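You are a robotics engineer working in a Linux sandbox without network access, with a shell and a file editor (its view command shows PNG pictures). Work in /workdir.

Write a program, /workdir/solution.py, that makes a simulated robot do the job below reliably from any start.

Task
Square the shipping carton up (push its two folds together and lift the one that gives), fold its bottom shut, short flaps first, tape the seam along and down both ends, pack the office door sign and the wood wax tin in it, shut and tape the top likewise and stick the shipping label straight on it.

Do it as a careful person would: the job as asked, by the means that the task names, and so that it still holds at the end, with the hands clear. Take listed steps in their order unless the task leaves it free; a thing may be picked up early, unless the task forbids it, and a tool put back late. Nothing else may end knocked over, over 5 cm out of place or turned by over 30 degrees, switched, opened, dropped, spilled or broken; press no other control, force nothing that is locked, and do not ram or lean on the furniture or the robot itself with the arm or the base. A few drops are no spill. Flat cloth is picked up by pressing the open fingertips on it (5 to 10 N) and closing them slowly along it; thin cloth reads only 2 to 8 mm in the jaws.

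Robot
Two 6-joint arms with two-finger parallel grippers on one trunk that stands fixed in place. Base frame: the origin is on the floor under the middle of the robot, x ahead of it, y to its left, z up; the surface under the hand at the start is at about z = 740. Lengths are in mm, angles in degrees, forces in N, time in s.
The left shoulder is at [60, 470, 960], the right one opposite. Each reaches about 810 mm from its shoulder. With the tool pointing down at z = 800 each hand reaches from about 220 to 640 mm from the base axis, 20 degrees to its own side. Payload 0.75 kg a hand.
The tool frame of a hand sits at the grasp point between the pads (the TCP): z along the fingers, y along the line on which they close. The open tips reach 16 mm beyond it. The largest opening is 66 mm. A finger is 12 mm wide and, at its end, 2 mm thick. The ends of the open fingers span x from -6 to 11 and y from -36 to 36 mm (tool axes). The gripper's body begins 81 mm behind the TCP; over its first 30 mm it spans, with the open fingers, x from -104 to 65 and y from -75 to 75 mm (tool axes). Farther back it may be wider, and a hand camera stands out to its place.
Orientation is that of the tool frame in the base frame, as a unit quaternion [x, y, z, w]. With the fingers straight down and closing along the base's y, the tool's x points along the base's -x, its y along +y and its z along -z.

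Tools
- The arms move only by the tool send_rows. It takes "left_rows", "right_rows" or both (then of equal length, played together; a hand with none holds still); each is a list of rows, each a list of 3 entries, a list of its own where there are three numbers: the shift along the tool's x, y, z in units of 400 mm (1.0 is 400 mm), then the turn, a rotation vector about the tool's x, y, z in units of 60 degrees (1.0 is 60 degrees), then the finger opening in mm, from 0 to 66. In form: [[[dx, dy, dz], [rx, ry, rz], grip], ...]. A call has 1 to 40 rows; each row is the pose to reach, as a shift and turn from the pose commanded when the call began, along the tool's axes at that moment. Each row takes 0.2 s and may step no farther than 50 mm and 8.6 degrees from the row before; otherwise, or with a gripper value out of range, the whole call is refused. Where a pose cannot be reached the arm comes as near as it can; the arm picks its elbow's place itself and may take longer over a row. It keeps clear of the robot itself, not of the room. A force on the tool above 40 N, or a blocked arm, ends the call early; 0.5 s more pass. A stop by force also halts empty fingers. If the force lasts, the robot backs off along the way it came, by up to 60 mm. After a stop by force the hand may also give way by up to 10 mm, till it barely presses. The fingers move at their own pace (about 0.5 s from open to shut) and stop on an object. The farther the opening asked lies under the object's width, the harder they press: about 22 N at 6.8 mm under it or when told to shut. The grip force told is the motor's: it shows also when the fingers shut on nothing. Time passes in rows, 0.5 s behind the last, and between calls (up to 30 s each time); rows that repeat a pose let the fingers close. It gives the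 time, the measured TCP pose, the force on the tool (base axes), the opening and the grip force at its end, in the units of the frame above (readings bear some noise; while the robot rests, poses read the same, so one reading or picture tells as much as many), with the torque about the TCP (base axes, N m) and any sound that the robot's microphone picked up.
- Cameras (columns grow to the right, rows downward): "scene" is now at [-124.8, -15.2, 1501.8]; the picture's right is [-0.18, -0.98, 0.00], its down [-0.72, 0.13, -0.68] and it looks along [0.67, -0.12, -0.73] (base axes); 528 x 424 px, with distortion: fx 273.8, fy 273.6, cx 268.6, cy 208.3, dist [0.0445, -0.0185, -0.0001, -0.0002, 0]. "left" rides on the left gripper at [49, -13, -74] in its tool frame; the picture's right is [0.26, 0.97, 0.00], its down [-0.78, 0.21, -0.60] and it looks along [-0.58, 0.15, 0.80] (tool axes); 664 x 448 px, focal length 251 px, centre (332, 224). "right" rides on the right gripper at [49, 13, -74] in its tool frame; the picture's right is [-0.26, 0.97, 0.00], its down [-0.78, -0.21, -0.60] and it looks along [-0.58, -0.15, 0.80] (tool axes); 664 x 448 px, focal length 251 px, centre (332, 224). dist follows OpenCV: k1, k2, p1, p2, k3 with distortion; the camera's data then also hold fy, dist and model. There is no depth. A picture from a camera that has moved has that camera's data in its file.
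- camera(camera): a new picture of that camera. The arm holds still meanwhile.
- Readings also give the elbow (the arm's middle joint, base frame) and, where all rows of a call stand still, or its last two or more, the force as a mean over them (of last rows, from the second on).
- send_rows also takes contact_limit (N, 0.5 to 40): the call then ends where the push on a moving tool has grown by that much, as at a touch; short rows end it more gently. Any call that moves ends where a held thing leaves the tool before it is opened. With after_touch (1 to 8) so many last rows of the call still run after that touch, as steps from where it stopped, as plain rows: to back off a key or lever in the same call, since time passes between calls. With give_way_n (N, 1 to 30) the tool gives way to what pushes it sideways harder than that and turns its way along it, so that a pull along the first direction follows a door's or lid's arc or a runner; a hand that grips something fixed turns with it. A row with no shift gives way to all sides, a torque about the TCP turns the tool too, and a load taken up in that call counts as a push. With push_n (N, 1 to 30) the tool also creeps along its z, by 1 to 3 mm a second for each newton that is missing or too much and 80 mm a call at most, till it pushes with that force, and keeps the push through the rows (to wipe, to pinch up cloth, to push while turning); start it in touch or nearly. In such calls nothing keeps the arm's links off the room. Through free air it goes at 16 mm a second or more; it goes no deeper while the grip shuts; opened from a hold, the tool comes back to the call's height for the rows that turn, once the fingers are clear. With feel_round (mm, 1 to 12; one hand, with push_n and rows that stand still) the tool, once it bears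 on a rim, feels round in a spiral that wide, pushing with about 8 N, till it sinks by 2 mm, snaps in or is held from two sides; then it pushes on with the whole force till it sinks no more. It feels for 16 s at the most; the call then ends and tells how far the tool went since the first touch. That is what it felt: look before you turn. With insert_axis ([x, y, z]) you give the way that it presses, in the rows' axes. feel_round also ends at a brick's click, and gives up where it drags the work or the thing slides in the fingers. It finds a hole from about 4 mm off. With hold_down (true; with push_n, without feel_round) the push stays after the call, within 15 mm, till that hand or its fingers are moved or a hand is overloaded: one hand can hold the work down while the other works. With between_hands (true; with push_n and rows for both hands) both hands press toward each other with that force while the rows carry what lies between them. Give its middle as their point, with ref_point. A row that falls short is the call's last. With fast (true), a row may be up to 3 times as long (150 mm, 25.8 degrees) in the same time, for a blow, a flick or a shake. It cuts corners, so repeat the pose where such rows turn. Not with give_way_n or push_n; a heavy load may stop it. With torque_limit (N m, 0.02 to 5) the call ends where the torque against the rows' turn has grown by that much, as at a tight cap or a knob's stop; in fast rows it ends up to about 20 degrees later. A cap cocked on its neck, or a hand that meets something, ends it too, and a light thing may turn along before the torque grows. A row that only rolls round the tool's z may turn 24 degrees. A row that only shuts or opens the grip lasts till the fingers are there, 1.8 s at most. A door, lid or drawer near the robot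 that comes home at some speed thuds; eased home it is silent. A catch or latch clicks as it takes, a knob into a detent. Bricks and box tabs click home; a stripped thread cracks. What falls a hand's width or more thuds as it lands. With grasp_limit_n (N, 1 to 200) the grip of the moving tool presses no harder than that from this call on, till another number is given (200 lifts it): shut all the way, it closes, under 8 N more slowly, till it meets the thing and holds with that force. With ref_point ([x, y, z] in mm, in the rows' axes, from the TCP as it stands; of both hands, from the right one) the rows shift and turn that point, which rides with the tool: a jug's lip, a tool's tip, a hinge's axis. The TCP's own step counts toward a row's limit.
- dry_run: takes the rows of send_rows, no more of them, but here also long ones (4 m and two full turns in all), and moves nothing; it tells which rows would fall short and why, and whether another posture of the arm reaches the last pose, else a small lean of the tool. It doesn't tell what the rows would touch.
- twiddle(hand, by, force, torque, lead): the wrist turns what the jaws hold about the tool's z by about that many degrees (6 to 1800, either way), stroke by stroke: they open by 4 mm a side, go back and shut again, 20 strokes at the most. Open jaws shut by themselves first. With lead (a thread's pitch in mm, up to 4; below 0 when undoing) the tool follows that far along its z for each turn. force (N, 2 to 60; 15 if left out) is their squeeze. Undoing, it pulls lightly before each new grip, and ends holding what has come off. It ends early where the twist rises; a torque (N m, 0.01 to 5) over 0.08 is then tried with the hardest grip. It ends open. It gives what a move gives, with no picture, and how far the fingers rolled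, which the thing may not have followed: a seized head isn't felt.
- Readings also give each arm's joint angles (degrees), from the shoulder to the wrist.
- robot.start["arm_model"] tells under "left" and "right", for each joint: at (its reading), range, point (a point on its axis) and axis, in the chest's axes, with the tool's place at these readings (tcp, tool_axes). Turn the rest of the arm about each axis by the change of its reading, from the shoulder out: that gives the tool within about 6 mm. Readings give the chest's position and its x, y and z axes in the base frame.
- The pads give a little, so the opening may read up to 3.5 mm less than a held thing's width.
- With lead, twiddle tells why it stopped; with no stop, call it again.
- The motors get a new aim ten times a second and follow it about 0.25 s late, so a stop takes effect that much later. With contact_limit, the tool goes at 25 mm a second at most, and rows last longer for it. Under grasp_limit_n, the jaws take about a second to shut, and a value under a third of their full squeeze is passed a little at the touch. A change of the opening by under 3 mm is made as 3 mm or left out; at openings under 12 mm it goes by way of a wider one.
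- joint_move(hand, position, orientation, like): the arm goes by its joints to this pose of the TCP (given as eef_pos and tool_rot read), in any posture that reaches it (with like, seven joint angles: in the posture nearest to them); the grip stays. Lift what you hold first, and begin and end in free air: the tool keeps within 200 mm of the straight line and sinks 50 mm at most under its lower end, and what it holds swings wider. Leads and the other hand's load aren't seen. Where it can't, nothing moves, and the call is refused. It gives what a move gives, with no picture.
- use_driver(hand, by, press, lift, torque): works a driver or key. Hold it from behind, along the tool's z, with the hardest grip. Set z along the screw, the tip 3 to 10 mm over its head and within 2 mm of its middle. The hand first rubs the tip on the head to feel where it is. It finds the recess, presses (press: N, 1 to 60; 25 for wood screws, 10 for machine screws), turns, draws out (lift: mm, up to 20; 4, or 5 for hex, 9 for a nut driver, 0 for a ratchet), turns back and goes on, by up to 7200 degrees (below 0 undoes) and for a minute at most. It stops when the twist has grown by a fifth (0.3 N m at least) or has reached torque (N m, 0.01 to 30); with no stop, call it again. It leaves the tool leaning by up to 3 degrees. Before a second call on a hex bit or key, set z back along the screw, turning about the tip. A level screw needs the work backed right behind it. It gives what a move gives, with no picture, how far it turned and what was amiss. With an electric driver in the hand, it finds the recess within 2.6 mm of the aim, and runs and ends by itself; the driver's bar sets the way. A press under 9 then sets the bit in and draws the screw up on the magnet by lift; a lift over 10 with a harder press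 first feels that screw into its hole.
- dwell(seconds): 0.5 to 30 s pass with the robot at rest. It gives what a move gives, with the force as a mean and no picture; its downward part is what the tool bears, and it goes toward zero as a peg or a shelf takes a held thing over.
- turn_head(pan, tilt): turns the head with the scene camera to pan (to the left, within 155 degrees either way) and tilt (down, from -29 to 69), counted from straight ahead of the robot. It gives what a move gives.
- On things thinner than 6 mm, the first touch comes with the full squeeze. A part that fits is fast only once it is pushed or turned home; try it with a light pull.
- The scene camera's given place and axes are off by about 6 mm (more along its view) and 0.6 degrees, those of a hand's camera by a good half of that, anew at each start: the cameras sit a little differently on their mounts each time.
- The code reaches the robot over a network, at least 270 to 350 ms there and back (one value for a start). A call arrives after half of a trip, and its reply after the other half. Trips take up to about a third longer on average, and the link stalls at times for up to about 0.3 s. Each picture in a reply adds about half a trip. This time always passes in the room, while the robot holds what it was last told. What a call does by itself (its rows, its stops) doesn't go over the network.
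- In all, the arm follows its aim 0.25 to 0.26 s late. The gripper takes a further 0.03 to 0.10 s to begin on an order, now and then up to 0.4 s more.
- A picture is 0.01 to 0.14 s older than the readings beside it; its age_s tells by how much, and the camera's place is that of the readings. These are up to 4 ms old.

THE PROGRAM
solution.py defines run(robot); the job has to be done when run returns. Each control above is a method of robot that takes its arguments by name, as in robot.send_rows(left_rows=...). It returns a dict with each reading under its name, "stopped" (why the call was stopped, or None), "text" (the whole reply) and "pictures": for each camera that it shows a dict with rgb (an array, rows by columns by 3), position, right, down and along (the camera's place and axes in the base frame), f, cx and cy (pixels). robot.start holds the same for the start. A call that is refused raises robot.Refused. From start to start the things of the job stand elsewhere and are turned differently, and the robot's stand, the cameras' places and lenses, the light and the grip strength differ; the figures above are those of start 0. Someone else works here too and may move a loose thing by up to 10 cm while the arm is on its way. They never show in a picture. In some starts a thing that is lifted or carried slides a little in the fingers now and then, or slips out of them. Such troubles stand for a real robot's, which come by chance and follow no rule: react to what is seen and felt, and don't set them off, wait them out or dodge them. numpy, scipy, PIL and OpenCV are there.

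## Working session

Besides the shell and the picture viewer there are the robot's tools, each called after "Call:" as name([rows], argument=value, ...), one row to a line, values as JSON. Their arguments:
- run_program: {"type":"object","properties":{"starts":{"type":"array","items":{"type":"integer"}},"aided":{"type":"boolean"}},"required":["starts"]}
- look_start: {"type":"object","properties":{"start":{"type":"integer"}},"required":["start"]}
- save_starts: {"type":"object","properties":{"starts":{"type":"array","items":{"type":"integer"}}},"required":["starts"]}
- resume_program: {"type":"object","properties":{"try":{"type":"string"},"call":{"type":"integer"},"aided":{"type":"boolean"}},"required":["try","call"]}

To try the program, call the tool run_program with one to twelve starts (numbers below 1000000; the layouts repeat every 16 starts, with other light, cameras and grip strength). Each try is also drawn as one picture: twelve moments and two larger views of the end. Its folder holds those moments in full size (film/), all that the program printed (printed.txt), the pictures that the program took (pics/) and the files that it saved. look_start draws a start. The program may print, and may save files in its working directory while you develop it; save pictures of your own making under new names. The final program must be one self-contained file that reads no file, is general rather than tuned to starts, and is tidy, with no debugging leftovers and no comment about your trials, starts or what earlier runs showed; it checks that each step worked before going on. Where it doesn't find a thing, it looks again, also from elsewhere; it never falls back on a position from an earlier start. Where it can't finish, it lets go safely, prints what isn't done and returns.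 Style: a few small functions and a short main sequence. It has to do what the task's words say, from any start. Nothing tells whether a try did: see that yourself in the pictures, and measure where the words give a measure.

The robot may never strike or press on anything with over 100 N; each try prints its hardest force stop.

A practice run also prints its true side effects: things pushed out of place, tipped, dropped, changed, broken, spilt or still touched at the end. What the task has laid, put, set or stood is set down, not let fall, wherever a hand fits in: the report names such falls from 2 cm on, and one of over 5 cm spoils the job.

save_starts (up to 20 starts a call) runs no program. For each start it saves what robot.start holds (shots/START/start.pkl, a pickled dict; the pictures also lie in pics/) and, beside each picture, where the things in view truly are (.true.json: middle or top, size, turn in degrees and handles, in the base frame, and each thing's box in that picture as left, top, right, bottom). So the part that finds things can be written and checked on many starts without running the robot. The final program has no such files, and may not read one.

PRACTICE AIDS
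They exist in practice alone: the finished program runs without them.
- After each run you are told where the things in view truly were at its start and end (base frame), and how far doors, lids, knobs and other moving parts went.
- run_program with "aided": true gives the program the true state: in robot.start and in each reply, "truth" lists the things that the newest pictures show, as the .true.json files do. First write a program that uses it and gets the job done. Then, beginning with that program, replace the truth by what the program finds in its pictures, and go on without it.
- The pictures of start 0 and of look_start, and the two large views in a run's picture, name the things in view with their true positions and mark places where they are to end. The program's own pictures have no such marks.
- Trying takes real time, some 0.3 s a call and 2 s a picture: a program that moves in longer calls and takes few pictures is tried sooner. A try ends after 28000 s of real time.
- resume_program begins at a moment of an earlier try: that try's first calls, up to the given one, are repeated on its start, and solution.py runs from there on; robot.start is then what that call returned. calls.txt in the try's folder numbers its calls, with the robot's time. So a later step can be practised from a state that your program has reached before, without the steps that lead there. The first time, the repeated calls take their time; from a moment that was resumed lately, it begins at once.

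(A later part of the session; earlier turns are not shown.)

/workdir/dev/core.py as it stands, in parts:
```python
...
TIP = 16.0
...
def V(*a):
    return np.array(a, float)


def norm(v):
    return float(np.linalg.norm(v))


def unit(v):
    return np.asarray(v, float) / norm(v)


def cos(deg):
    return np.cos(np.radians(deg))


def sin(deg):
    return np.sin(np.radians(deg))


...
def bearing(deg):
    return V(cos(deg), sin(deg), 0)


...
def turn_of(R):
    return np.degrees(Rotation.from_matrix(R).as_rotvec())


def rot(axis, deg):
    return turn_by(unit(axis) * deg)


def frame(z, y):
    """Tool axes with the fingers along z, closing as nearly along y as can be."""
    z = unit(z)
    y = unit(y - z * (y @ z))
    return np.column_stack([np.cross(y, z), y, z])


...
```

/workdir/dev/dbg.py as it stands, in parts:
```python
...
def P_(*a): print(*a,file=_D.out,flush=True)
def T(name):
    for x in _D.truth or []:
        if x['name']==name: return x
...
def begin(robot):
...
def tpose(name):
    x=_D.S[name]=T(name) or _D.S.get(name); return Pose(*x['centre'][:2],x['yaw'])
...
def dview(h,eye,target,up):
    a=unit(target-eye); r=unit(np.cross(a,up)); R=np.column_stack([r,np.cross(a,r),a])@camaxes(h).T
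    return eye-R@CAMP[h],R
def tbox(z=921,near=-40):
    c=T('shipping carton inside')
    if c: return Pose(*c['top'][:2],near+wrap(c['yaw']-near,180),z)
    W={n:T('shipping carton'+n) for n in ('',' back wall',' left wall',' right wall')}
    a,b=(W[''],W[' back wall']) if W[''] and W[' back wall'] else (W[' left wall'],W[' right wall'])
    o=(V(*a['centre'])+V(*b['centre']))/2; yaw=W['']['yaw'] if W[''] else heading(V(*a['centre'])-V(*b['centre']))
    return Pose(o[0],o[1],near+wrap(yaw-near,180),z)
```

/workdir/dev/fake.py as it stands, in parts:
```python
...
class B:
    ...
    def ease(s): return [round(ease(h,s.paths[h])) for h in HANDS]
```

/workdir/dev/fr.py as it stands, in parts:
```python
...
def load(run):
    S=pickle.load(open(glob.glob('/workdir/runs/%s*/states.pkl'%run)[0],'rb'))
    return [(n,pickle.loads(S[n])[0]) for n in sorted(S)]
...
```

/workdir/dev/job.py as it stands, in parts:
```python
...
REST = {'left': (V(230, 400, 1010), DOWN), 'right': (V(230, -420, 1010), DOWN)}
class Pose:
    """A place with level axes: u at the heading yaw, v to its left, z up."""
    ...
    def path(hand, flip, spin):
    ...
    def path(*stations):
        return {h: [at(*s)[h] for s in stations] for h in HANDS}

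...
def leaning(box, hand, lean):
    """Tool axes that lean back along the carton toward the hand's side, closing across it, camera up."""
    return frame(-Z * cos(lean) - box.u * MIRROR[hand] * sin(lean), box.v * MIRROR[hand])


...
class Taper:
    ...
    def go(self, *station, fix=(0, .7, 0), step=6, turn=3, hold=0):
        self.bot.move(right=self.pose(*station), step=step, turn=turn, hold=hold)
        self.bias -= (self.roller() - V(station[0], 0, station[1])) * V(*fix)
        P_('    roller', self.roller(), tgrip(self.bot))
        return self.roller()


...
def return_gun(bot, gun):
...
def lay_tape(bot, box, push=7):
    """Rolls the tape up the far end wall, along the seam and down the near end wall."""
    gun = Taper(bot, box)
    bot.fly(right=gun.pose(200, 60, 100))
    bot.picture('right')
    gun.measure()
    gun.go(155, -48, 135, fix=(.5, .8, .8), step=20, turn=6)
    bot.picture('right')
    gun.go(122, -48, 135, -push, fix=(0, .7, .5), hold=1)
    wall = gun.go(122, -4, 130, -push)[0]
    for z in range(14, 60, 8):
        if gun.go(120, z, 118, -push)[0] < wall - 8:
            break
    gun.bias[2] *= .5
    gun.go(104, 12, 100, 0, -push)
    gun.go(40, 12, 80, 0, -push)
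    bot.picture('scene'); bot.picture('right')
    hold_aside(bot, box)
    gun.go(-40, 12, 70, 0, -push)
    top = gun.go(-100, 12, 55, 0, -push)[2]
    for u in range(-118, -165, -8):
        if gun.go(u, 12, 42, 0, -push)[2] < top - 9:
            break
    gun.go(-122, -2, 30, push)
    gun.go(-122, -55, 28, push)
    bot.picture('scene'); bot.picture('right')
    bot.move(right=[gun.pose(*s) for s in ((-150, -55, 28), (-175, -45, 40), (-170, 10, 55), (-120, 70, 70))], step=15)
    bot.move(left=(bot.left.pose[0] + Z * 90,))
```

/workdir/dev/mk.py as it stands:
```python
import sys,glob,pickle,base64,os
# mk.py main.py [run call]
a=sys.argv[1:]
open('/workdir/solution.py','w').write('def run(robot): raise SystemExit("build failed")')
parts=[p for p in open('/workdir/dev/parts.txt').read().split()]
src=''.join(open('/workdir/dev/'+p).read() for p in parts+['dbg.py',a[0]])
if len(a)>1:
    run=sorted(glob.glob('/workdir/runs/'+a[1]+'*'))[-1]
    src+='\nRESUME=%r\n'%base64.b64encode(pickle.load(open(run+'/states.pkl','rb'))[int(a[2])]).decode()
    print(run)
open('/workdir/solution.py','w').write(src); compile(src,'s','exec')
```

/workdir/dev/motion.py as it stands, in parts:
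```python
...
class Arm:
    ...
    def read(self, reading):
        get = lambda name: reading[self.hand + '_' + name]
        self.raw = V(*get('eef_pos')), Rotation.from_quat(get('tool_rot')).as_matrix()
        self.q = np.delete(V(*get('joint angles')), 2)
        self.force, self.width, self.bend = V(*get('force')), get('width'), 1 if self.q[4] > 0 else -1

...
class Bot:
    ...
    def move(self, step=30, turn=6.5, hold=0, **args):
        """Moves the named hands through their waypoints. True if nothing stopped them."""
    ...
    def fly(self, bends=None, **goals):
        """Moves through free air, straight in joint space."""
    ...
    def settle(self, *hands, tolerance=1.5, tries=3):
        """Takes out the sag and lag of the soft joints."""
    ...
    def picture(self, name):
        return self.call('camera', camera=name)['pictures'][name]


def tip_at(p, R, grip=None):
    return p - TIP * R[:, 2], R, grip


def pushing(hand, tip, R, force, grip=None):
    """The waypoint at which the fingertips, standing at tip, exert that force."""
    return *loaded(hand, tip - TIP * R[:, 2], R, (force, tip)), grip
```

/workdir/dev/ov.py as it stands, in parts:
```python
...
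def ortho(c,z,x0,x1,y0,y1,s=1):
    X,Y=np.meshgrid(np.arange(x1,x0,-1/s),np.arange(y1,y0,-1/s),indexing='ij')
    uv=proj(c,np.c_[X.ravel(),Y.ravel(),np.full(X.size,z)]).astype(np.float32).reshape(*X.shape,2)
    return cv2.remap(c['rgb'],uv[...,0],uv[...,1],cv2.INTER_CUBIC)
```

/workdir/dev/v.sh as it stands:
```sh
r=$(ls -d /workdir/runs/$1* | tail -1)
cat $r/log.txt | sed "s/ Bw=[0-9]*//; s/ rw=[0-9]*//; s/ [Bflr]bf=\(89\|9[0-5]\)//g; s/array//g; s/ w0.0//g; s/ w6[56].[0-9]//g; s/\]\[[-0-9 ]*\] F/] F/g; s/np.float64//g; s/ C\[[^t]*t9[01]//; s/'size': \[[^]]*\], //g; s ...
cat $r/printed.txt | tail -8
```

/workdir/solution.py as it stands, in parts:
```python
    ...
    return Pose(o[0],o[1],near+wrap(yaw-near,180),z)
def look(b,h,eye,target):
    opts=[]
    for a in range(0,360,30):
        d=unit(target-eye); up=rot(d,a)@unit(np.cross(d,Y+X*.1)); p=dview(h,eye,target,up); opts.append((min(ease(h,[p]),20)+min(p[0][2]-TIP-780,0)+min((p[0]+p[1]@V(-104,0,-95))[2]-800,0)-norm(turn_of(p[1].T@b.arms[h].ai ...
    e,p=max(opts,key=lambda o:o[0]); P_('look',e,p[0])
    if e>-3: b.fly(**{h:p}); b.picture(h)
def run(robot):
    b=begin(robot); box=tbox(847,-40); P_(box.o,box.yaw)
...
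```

View /tmp/m.png

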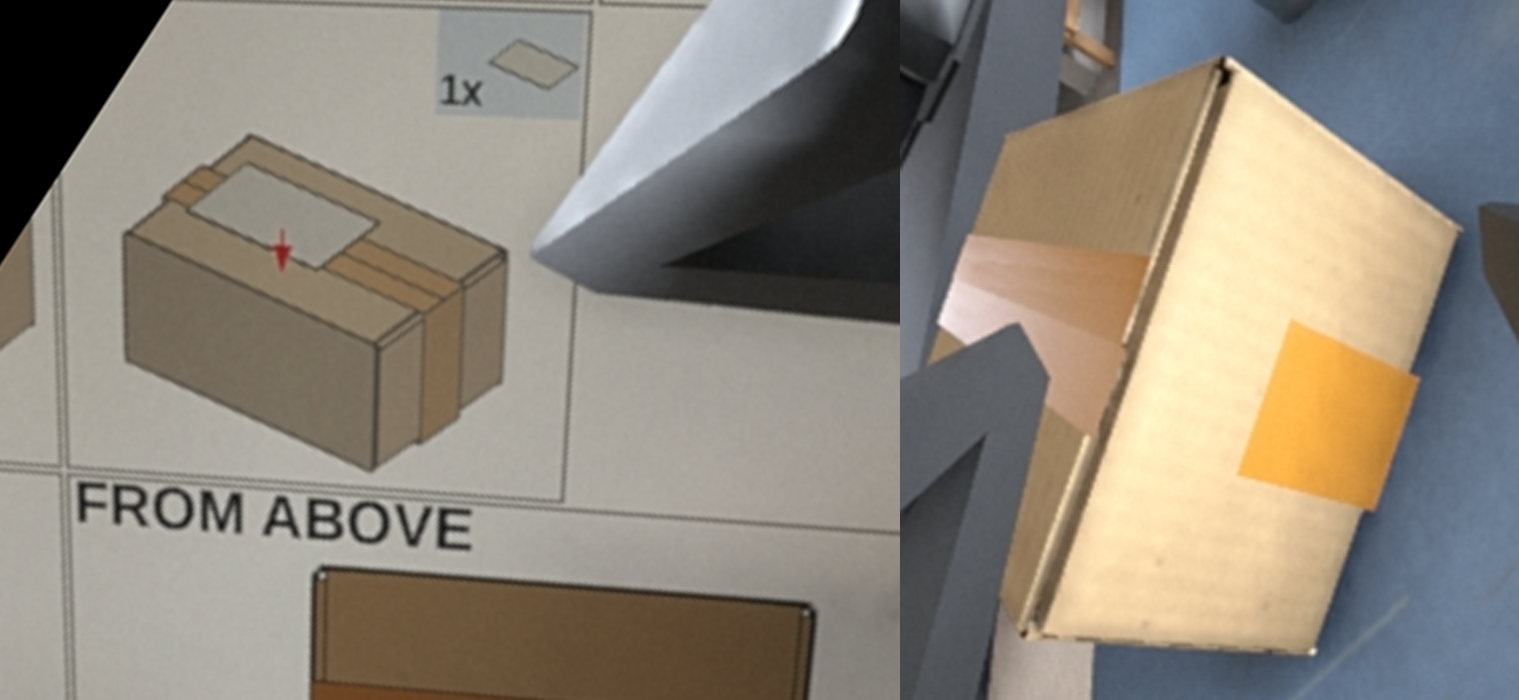

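```bash
cd /workdir; python3 - <<'E'
s=open('dev/job.py').read()
s=s.replace("gun.go(155, -48, 135","gun.go(155, -38, 135").replace("gun.go(122, -48, 135","gun.go(122, -38, 135")
open('dev/job.py','w').write(s)
s=open('dev/dbg.py').read()
s+='''def look(b,h,eye,target):
    opts=[]
    for a in range(0,360,30):
        d=unit(target-eye); up=rot(d,a)@unit(np.cross(d,Y+X*.1)); p=dview(h,eye,target,up); opts.append((min(ease(h,[p]),20)+min(p[0][2]-TIP-780,0)+min((p[0]+p[1]@V(-104,0,-95))[2]-800,0)-norm(turn_of(p[1].T@b.arms[h].aim[1]))/30,p))
    e,p=max(opts,key=lambda o:o[0]); P_('look',e,p[0])
    if e>-3: b.fly(**{h:p}); b.picture(h)
'''
open('dev/dbg.py','w').write(s)
E
cat > dev/m2.py <<'E'
def run(robot):
    b=begin(robot); box=tbox(847,-40); P_(box.o,box.yaw); gun=tpose('red tape gun')
    lay_tape(b,box); return_gun(b,gun); b.fly(left=(*REST['left'],66),right=(*REST['right'],66)); b.picture('scene')
    look(b,'right',box(270,0,90),box(110,0,-40)); b.move(right=(b.right.aim[0]+Z*100,)); b.fly(right=REST['right'])
    L=Pose(546,127,22,815); d=bearing(L.yaw-30); z=d*cos(20)-Z*sin(20); tip=L(-43,14)
    R=max((frame(z,Z*s) for s in (-1,1)),key=lambda R:min(ease('left',[tip_at(tip,R)]),10)); P_(R,ease('left',[tip_at(tip,R)]))
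    b.fly(left=tip_at(tip-d*45+Z*90,R,30)); b.move(left=tip_at(tip-d*40,R)); b.settle('left'); b.picture('left')
    b.move(left=tip_at(tip,R),step=8); b.settle('left',tries=2); b.picture('left'); b.move(left=(None,None,0),hold=3); b.picture('left'); b.picture('scene'); P_(T('shipping label'))
    for back,up in ((0,15),(5,40),(30,90)):
        b.move(left=tip_at(tip-d*back+Z*up,R),step=6); b.picture('left'); b.picture('scene'); P_(T('shipping label'))
E
python3 dev/mk.py m2.py 058 383
```

```text
/workdir/runs/058_start9
```

Call:
resume_program(try="058_start9", call=383, aided=true)

```text
start 9: the program ran to its end; ended at 1004 s after 71 calls; force stops 0; side effects: order label is still touched; picture: runs/060_start9/film.png
truly, at the start (base frame, mm): shipping carton middle [415.0, -100.0, 742.0], turned -73.0 degrees; office door sign middle [335.0, 72.0, 752.0], turned 10.0 degrees; shipping carton inside top [373.0, -113.0, 818.0], turned -73.0 degrees; wood wax tin middle [390.0, 204.0, 753.0], turned 66.0 degrees; shipping label middle [545.0, 128.0, 815.0], turned -69.0 degrees; shipping carton left bottom flap middle [324.0, -92.0, 748.0], turned to 0.0 degrees (shut 90.0, open 0.0); shipping carton front bottom flap middle [330.0, -126.0, 742.0], turned to 0.0 degrees (shut 90.0, open 0.0); shipping carton left wall middle [405.0, -67.0, 748.0], turned to 2.0 degrees (shut 90.0, open 0.0); shipping carton back bottom flap middle [374.0, -270.0, 751.0], turned to 0.0 degrees (shut 90.0, open 0.0); shipping carton back wall middle [459.0, -244.0, 751.0], turned to 178.0 degrees (shut 90.0, open 0.0); shipping carton left top flap middle [486.0, -42.0, 748.0], turned to 0.0 degrees (shut 90.0, open 0.0); shipping carton front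 top flap middle [500.0, -74.0, 742.0], turned to 0.0 degrees (shut 90.0, open 0.0); shipping carton back top flap middle [544.0, -218.0, 751.0], turned to 0.0 degrees (shut 90.0, open 0.0); label feeder middle [569.0, 138.0, 777.0], turned -69.0 degrees; red tape gun middle [476.0, -457.0, 769.0], turned 11.0 degrees
truly, at the end (base frame, mm): shipping carton middle [308.0, -132.0, 792.0], turned 142.0 degrees; wood wax tin middle [440.0, 142.0, 753.0], turned 62.0 degrees; shipping label middle [512.0, 136.0, 878.0], turned -71.0 degrees; label feeder middle [570.0, 137.0, 777.0], turned -68.0 degrees; shipping carton back top flap middle [375.0, -38.0, 843.0], turned to 90.3 degrees (shut 90.0, open 0.0); shipping carton right top flap middle [296.0, -23.0, 839.0], turned to 90.1 degrees (shut 90.0, open 0.0); shipping carton right wall middle [265.0, 0.0, 792.0], turned to 88.0 degrees (shut 90.0, open 0.0); shipping carton front top flap middle [331.0, -102.0, 843.0], turned to 90.3 degrees (shut 90.0, open 0.0); shipping carton front bottom flap middle [331.0, -102.0, 742.0], turned to 90.0 degrees (shut 90.0, open 0.0); red tape gun middle [510.0, -436.0, 769.0], turned 7.0 degrees
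truly, parts that move: shipping carton left bottom flap turns from 90 (shut) to 0 (open) degrees: 0 at the start, 0 to 89.7 on the way, 89.7 at the end; shipping carton front bottom flap turns from 90 (shut) to 0 (open) degrees: 0 at the start, 0 to 90 on the way, 90 at the end; shipping carton left wall turns from 90 (shut) to 0 (open) degrees: 2 at the start, 2 to 88 on the way, 88 at the end; shipping carton back bottom flap turns from 90 (shut) to 0 (open) degrees: 0 at the start, 0 to 90 on the way, 90 at the end; shipping carton back wall turns from 90 (shut) to 0 (open) degrees: 178 at the start, 92 to 178 on the way, 92 at the end; shipping carton left top flap turns from 90 (shut) to 0 (open) degrees: 0 at the start, 0 to 92.3 on the way, 92.1 at the end; shipping carton front top flap turns from 90 (shut) to 0 (open) degrees: 0 at the start, -12.2 to 90.4 on the way, 90.3 at the end; shipping carton back top flap turns from 90 (shut) to 0 (open) degrees: 0 at the start, -22 to 90.4 on the way, 90.3 at the end
```

```bash
cd /workdir; dev/v.sh 060 170 | sed 's/ [Bflr]tf=\(89\|9[0-5]\)//g' | sed -n '4,14p;22,36p;48,90p'; CX=480 CY=60 CZ=840 ZM=.3 python3 dev/show.py 060 7: 4 .6
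```

```text
#386 840s R[ 567 -250 1073] e[  2  -7 -24] F[-4 -1 -4] w21.7 
#388 843s R[ 594 -273  903] e[ -6  -2 -22] F[-5  0 -4] w21.7 
    roller [150.6  -3.7 -45.8] [ 32.6 -41.3   1.9]
   ! heard: rip
#390 847s R[ 575 -252  897] e[ 10 -24 -30] F[ 8 -4 -7] w21.7 
    roller [117.2  -0.2 -43. ] [ 33.1 -40.6   1.8]
   ! heard: rip
#391 849s R[ 568 -244  946] e[ 12 -22 -32] F[ 7 -2 -5] w22.0 
    roller [114.4   2.1  -5.7] [ 33.  -40.1   2. ]
   ! heard: rip
#392 852s R[ 536 -209  995] e[  5  -5 -29] F[ 5  1 -5] w22.0 
#398 871s L[345  56 882] e[-5  3 -9] F[-2  3  1] 
#399 878s L[363  28 873] e[ -6   3 -10] F[-3  3  0] 
#400 882s L[390 -11 891] e[ -6   2 -12] F[-4  4  1] 
#401 883s L[395 -15 896] e[ -6   1 -12] F[-4  3  0] 
#402 884s L[399 -19 865] e[ 3  4 -7] F[0 1 2] 
#403 885s L[394 -22 864] e[-2  1 -8] F[1 0 1] 
#404 888s L[392 -19 848] e[ 3 -7 22] F[-1  6 16] 
   ! heard: rip, rip
#405 892s R[ 313  -39 1037] e[ 8 -6 -6] F[-1 -3  3] w21.7 
    roller [-29.6  -4.    6.2] [ 35.8 -39.6   0.7]
   ! heard: rip, rip, rip, rip
#406 897s R[ 233   31 1023] e[10 -4 -6] F[ 0 -4  2] w21.7 
    roller [-90.9   0.2   5.2] [ 35.5 -38.9   0.2]
#407 900s R[ 192   66 1002] e[11 -4 -6] F[ 1 -5  2] w21.7 
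    roller [-109.5    1.2    3.8] [ 35.5 -38.1   0.3]
#415 919s R[ 430 -184 1042] e[ -1   5 -25] F[ 1  3 -3] w22.0 
#416 924s R[ 475 -402 1024] e[  2  -1 -21] F[ 4  0 -4] w21.7 
#417 926s R[ 466 -468 1023] e[  0  -1 -20] F[ 4  0 -4] w21.7 
#418 929s R[ 461 -468  843] e[ -5   0 -10] F[ 1  0 -2] w21.7 
#419 933s R[ 469 -468  771] e[ 3 -1  6] F[-9  0 20] w21.7 
#420 935s R[ 464 -471  760] e[-2 -3 -5] F[0 0 1] w55.9 
#421 937s R[ 459 -469  877] e[ -7  -2 -16] F[ 0  0 -2] w55.9 
#422 943s L[ 264  355 1016] e[ 1 -2 -3] F[2 0 1] R[ 346 -406  955] e[ 1 -3 -6] F[ 3  0 -1] 
#423 947s L[ 231  399 1007] e[ 1 -1 -3] F[ 2 -2  1] R[ 233 -420 1007] e[ 3  0 -3] F[2 1 1] 
look 15.847389485217061 [ 516.  -198.8  881.9]
#425 953s R[ 455 -222  926] e[ -3  -1 -11] F[-5 -1  1] 
#426 956s R[ 512 -201  871] e[ -4  -2 -11] F[-4 -1  1] 
#428 958s R[ 517 -199  956] e[  1   0 -25] F[ 2  0 -2] 
#429 964s R[ 286 -355 1018] e[ 4 -1 -4] F[2 0 1] 
#430 967s R[ 233 -420 1008] e[ 3  0 -2] F[2 1 2] 
[[-0.1 -0.3  0.9]
 [-1.   0.  -0.1]
 [-0.  -0.9 -0.3]] 27.1767138022608
#431 972s L[364 407 986] e[-4  4 -5] F[-2  2 -1] w30.0 
#432 978s L[454 273 962] e[-1  5 -6] F[-2  2  0] w30.0 
#433 982s L[441 140 902] e[-1  8 -9] F[-3  3  0] w30.0 
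#434 983s L[441 135 812] e[-6  4 -8] F[-3  2  2] w30.0 
#435 984s L[446 132 816] e[ 0  0 -4] F[-1  1  1] w30.0 
#436 986s L[446 131 817] e[ 0 -1 -3] F[ 1 -1 -1] w30.0 
#437 987s L[447 131 819] e[ 1 -1 -2] F[ 1 -3 -2] w30.0 
#439 989s L[487 125 828] e[ 1 -1  7] F[-3  2  2] w30.0 
#440 990s L[488 124 822] e[ 2 -2  2] F[-1  0  2] w30.0 
#441 991s L[487 125 822] e[ 1 -1  1] F[0 0 1] w30.0 
#443 993s L[488 126 823] e[2 0 2] F[0 1 2] w0.4 
{'name': 'shipping label', 'centre': [548.0, 127.0, 824.0], 'yaw': -71.0, 'tilt': 6, 'foot_top_z': [815.0, 833.0]}
#446 996s L[487 128 825] e[  1   2 -11] F[ 2 -2 -3] w0.4 
{'name': 'shipping label', 'centre': [546.0, 128.0, 825.0], 'yaw': -72.0, 'tilt': 9, 'foot_top_z': [815.0, 835.0]}
#449 999s L[485 131 850] e[  4   5 -10] F[ 2 -2 -4] w0.4 
{'name': 'shipping label', 'centre': [542.0, 134.0, 838.0], 'yaw': -71.0, 'tilt': 22, 'foot_top_z': [815.0, 860.0]}
#452 1003s L[462 134 902] e[ 5  4 -9] F[ 3 -2 -4] w0.4 
{'name': 'shipping label', 'centre': [513.0, 136.0, 878.0], 'yaw': -71.0, 'tilt': 34, 'foot_top_z': [844.0, 911.0]}
/workdir/runs/060_start9 11
```

View /tmp/m.png

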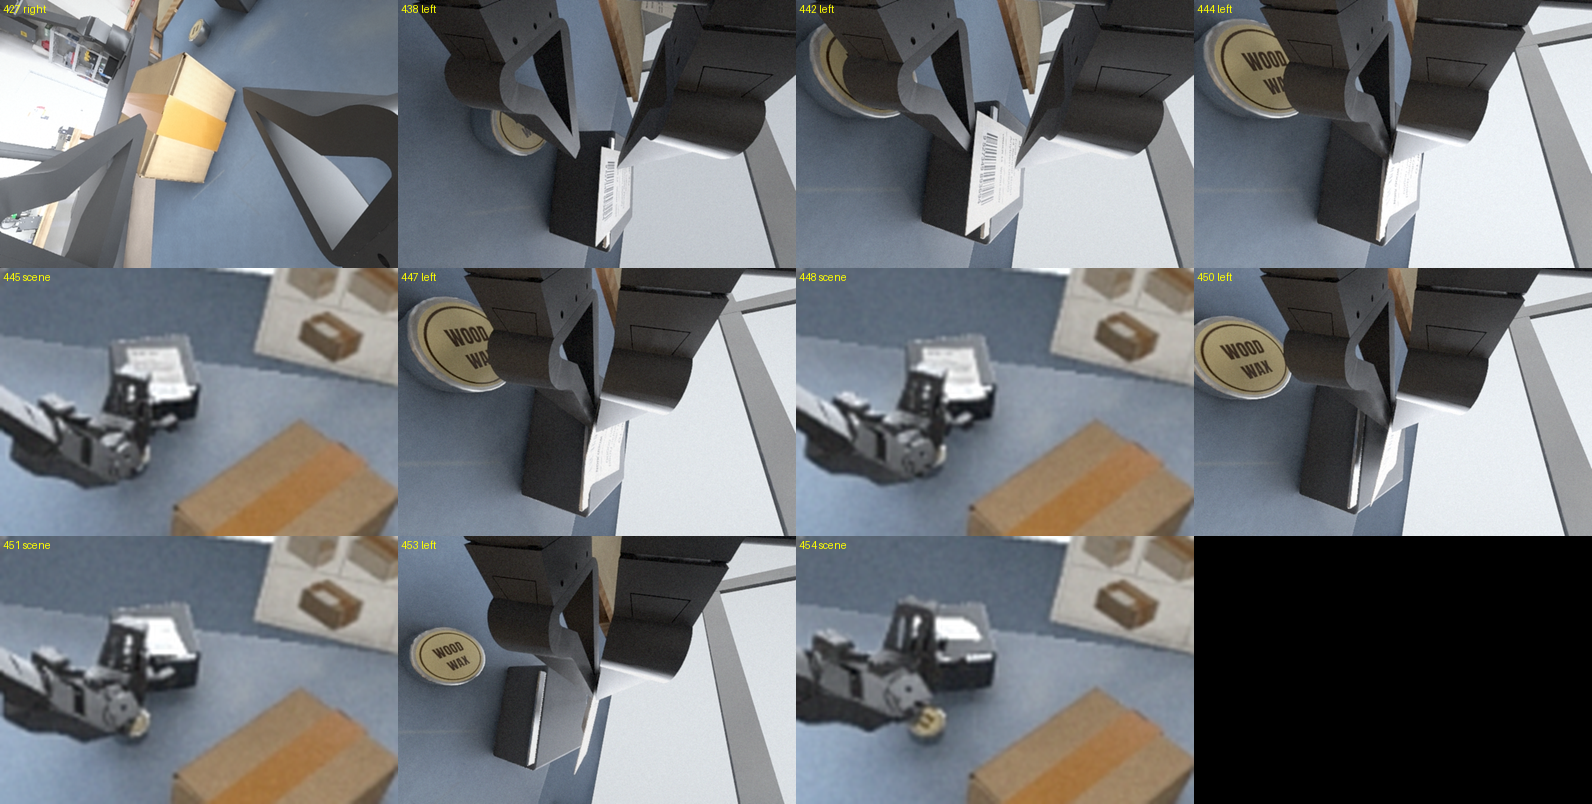

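```bash
cd /workdir; cat > dev/m2.py <<'E'
def run(robot):
    b=begin(robot); box=tbox(847,-40); P_(box.o,box.yaw)
    def pic(*n):
        for c in n: b.picture(c)
        P_(T('shipping label'))
    L=Pose(*box(-8,32)[:2],box.yaw,847)
    def at(h,pitch,back=0):
        R=rot(L.v,pitch)@frame(bearing(L.yaw-27),-Z)
        return tip_at(L(57-np.sqrt(100**2-min(h,60)**2)-back,14,h),R)
    b.move(left=(b.left.aim[0]+Z*60,)); b.fly(left=at(110,15)); b.move(left=at(75,15)); b.settle('left'); pic('scene')
    for h,p in ((45,15),(25,20),(5,26)):
        b.move(left=at(h,p),step=6); pic('scene')
    b.picture('left')
    R=leaning(box,'right',10)
    b.fly(right=tip_at(L(35,0,70),R,0)); b.move(right=tip_at(L(35,0,15),R)); b.settle('right',tolerance=3,tries=1); b.move(right=pushing('right',L(35,0,0),R,-Z*7),step=6); pic('scene')
    b.move(right=pushing('right',L(-5,0,0),R,-Z*7),step=8); pic('scene')
    b.move(left=(None,None,12),hold=1); pic('left')
    b.move(left=(b.left.aim[0]-bearing(L.yaw-27)*30+Z*3,),step=5); pic('left','scene')
    b.move(left=(b.left.aim[0]-bearing(L.yaw-27)*50+Z*60,),step=15); pic('left','scene')
    b.move(right=pushing('right',L(-50,0,0),R,-Z*7),step=8); pic('scene')
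    b.move(right=tip_at(L(-50,0,90),R,66)); pic('right','scene')
E
python3 dev/mk.py m2.py 060 454
```

```text
/workdir/runs/060_start9
```

Call:
resume_program(try="060_start9", call=454, aided=true)

```text
start 9: the program ran to its end; ended at 1056 s after 37 calls; force stops 0; side effects: order box is still touched; picture: runs/061_start9/film.png
truly, at the start (base frame, mm): shipping carton middle [415.0, -100.0, 742.0], turned -73.0 degrees; office door sign middle [335.0, 72.0, 752.0], turned 10.0 degrees; shipping carton inside top [373.0, -113.0, 818.0], turned -73.0 degrees; wood wax tin middle [390.0, 204.0, 753.0], turned 66.0 degrees; shipping label middle [545.0, 128.0, 815.0], turned -69.0 degrees; shipping carton left bottom flap middle [324.0, -92.0, 748.0], turned to 0.0 degrees (shut 90.0, open 0.0); shipping carton front bottom flap middle [330.0, -126.0, 742.0], turned to 0.0 degrees (shut 90.0, open 0.0); shipping carton left wall middle [405.0, -67.0, 748.0], turned to 2.0 degrees (shut 90.0, open 0.0); shipping carton back bottom flap middle [374.0, -270.0, 751.0], turned to 0.0 degrees (shut 90.0, open 0.0); shipping carton back wall middle [459.0, -244.0, 751.0], turned to 178.0 degrees (shut 90.0, open 0.0); shipping carton left top flap middle [486.0, -42.0, 748.0], turned to 0.0 degrees (shut 90.0, open 0.0); shipping carton front top flap middle [500.0, -74.0, 742.0], turned to 0.0 degrees (shut 90.0, open 0.0); shipping carton back top flap middle [544.0, -218.0, 751.0], turned to 0.0 degrees (shut 90.0, open 0.0); label feeder middle [569.0, 138.0, 777.0], turned -69.0 degrees; red tape gun middle [476.0, -457.0, 769.0], turned 11.0 degrees
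truly, at the end (base frame, mm): shipping carton middle [257.0, -45.0, 792.0], turned 139.0 degrees; office door sign middle [278.0, -24.0, 759.0], turned -41.0 degrees; wood wax tin middle [440.0, 142.0, 753.0], turned 62.0 degrees; shipping label middle [271.0, 61.0, 878.0], turned -127.0 degrees; shipping carton back top flap middle [335.0, 50.0, 866.0], turned to 53.3 degrees (shut 90.0, open 0.0); shipping carton right top flap middle [252.0, 64.0, 840.0], turned to 88.7 degrees (shut 90.0, open 0.0); shipping carton front top flap middle [274.0, -27.0, 872.0], turned to 40.3 degrees (shut 90.0, open 0.0); shipping carton left top flap middle [361.0, -36.0, 838.0], turned to 91.8 degrees (shut 90.0, open 0.0); shipping carton back wall middle [355.0, 73.0, 792.0], turned to 92.1 degrees (shut 90.0, open 0.0); shipping carton right wall middle [222.0, 88.0, 792.0], turned to 87.9 degrees (shut 90.0, open 0.0); shipping carton left wall middle [390.0, -60.0, 792.0], turned to 87.9 degrees (shut 90.0, open 0.0); shipping carton left bottom flap middle [361.0, -36.0, 745.0], turned to 89.7 degrees (shut 90.0, open 0.0); label feeder middle [570.0, 137.0, 777.0], turned -68.0 degrees
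truly, parts that move: shipping carton left bottom flap turns from 90 (shut) to 0 (open) degrees: 0 at the start, 0 to 89.7 on the way, 89.7 at the end; shipping carton front bottom flap turns from 90 (shut) to 0 (open) degrees: 0 at the start, 0 to 90 on the way, 90 at the end; shipping carton left wall turns from 90 (shut) to 0 (open) degrees: 2 at the start, 2 to 88 on the way, 87.9 at the end; shipping carton back bottom flap turns from 90 (shut) to 0 (open) degrees: 0 at the start, 0 to 90 on the way, 90 at the end; shipping carton back wall turns from 90 (shut) to 0 (open) degrees: 178 at the start, 92 to 178 on the way, 92.1 at the end; shipping carton left top flap turns from 90 (shut) to 0 (open) degrees: 0 at the start, 0 to 92.3 on the way, 91.8 at the end; shipping carton front top flap turns from 90 (shut) to 0 (open) degrees: 0 at the start, 0 to 90 on the way, 40.3 at the end; shipping carton back top flap turns from 90 (shut) to 0 (open) degrees: 0 at the start, 0 to 90.4 on the way, 53.3 at the end
```

```bash
cd /workdir; dev/v.sh 061 170 | sed 's/ [Bflr]tf=\(89\|9[0-5]\)//g'; CX=360 CY=-40 CZ=860 ZM=.3 python3 dev/show.py 061 - 4 .6
```

```text
[310.   1. 847.] -46.0
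#455 1005s L[459 135 957] e[  3   5 -14] F[ 0  0 -2] w0.4  Btf=53 ftf=41
#456 1009s L[330 214 831] e[-3  1 -9] F[ 1 -2 -2] w0.4  Btf=53 ftf=41
#457 1013s L[203 135 840] e[-3  2 -9] F[ 2 -2 -2] w0.4  Btf=53 ftf=41
#458 1017s L[271  59 932] e[ -3  -1 -12] F[ 3 -2 -2] w0.4  Btf=53 ftf=40
#459 1018s L[314  68 948] e[ -3  -2 -12] F[ 2 -3 -2] w0.4  Btf=53 ftf=41
#460 1020s L[315  69 922] e[-2 -1 -4] F[ 0 -2  1] w0.4  Btf=53 ftf=41
#461 1021s L[316  70 922] e[-1  0 -4] F[0 1 0] w0.4  Btf=53 ftf=41
#462 1022s L[318  70 922] e[ 0  0 -4] F[ 1 -1 -2] w0.4  Btf=53 ftf=41
#463 1023s L[319  71 924] e[ 2  1 -2] F[ 2 -2 -2] w0.4  Btf=53 ftf=41
{'name': 'shipping label', 'centre': [338.0, 18.0, 911.0], 'yaw': -141.0, 'tilt': 25, 'foot_top_z': [888.0, 933.0]}
#465 1026s L[312  76 904] e[ 1 -1  9] F[ 1 -1  2] w0.4  Btf=53 ftf=41
{'name': 'shipping label', 'centre': [333.0, 21.0, 900.0], 'yaw': -141.0, 'tilt': 12, 'foot_top_z': [889.0, 912.0]}
#467 1028s L[308  81 887] e[ 2 -1 10] F[ 0 -2  1] w0.4  Btf=56 ftf=41
{'name': 'shipping label', 'centre': [334.0, 26.0, 895.0], 'yaw': -140.0, 'tilt': 6, 'foot_top_z': [880.0, 910.0]}
#469 1030s L[304  85 868] e[ 0  2 10] F[-1  1  4] w0.4  Btf=72 ftf=41
{'name': 'shipping label', 'centre': [329.0, 30.0, 872.0], 'yaw': -138.0, 'tilt': 9, 'foot_top_z': [856.0, 888.0]}
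#472 1035s R[358  -4 923] e[  4  -6 -10] F[-4 -4 -1]  Btf=72 ftf=41
#473 1036s R[360  -1 874] e[ 6 -3 -3] F[0 0 3]  Btf=75 ftf=41
#474 1037s R[359  -1 873] e[ 6 -3 -5] F[4 2 3]  Btf=77 ftf=41
#475 1039s R[356   0 861] e[ 4  2 10] F[ 1  2 10]  ftf=41
{'name': 'shipping label', 'centre': [325.0, 30.0, 859.0], 'yaw': -141.0, 'tilt': 20, 'foot_top_z': [845.0, 874.0]}
#477 1042s R[353  10 860] e[ 28 -16   9] F[  2 -10  14]  ftf=41
{'name': 'shipping label', 'centre': [326.0, 31.0, 859.0], 'yaw': -141.0, 'tilt': 19, 'foot_top_z': [844.0, 873.0]}
#479 1044s L[306  86 864] e[2 2 6] F[-1  1  1] w12.2  ftf=41
{'name': 'shipping label', 'centre': [313.0, 41.0, 859.0], 'yaw': -139.0, 'tilt': 20, 'foot_top_z': [844.0, 874.0]}
#481 1046s L[295 113 862] e[0 1 1] F[ 2 -3 -2] w12.2  ftf=41
{'name': 'shipping label', 'centre': [312.0, 42.0, 852.0], 'yaw': -139.0, 'tilt': 9, 'foot_top_z': [844.0, 861.0]}
#484 1049s L[283 160 926] e[ 2 -1  5] F[ 2 -2 -2] w12.2  ftf=41
{'name': 'shipping label', 'centre': [312.0, 43.0, 848.0], 'yaw': -139.0, 'tilt': 7, 'foot_top_z': [844.0, 851.0]}
#487 1052s R[321  47 859] e[ 28 -11   9] F[ 3 -8 11]  ftf=41
{'name': 'shipping label', 'centre': [292.0, 68.0, 847.0], 'yaw': -136.0, 'tilt': 6, 'foot_top_z': [844.0, 850.0]}
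#489 1054s R[294  64 945] e[-1  1 -7] F[-3 -6 -1]  Btf=53 ftf=40
{'name': 'shipping label', 'centre': [271.0, 61.0, 878.0], 'yaw': -127.0, 'tilt': 72, 'foot_top_z': [841.0, 916.0]}
/workdir/runs/061_start9 15
```

View /tmp/m.png

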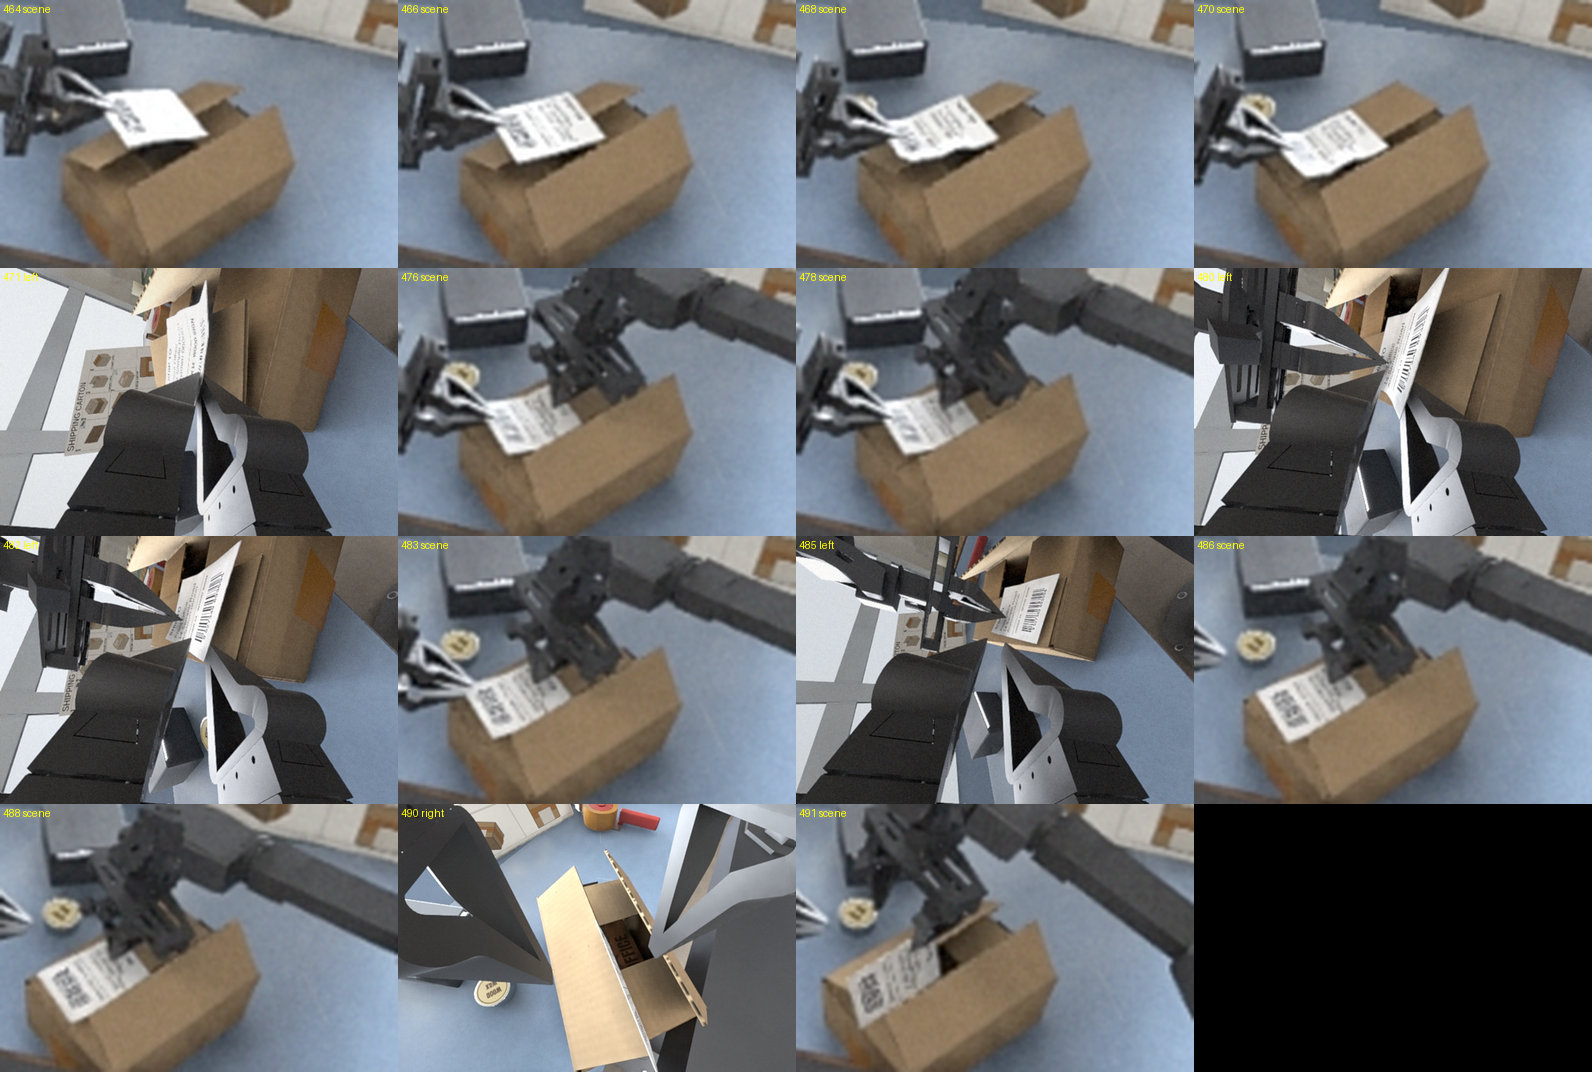

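```bash
cd /workdir; python3 dev/lay.py; python3 - <<'E'
import cv2,numpy as np,json,sys
sys.path.insert(0,'dev'); from ov import *
W=[]
for s in range(16):
    c=load(f'shots/{s}/pics/000_scene.png'); print(s,c['position'].round(),c['rgb'].shape[:2],round(c['f']),end=' | ')
    W.append(ortho(c,745,180,820,-760,500,.36)[:,:,::-1])
cv2.imwrite('/tmp/n.png',np.vstack([np.hstack(W[i:i+4]) for i in range(0,16,4)]))
E
```

```text
0 [-125.  -15. 1502.] (424, 528) 274 | 1 [-118.    0. 1510.] (424, 528) 223 | 2 [-138.    5. 1484.] (424, 528) 246 | 3 [-139.    6. 1483.] (424, 528) 216 | 4 [-131.    5. 1492.] (424, 528) 209 | 5 [-125.  -13. 1502.] (424, 528) 250 | 6 [-132.    7. 1491.] (424, 528) 229 | 7 [-139.   -4. 1483.] (424, 528) 247 | 8 [-128.   -4. 1496.] (424, 528) 256 | 9 [-129.   18. 1496.] (424, 528) 214 | 10 [-132.    2. 1490.] (424, 528) 248 | 11 [-132.    2. 1490.] (424, 528) 218 | 12 [-126.    8. 1498.] (424, 528) 255 | 13 [-128.  -21. 1500.] (424, 528) 230 | 14 [-139.  -11. 1484.] (424, 528) 242 | 15 [-131.    5. 1492.] (424, 528) 254 | 
```

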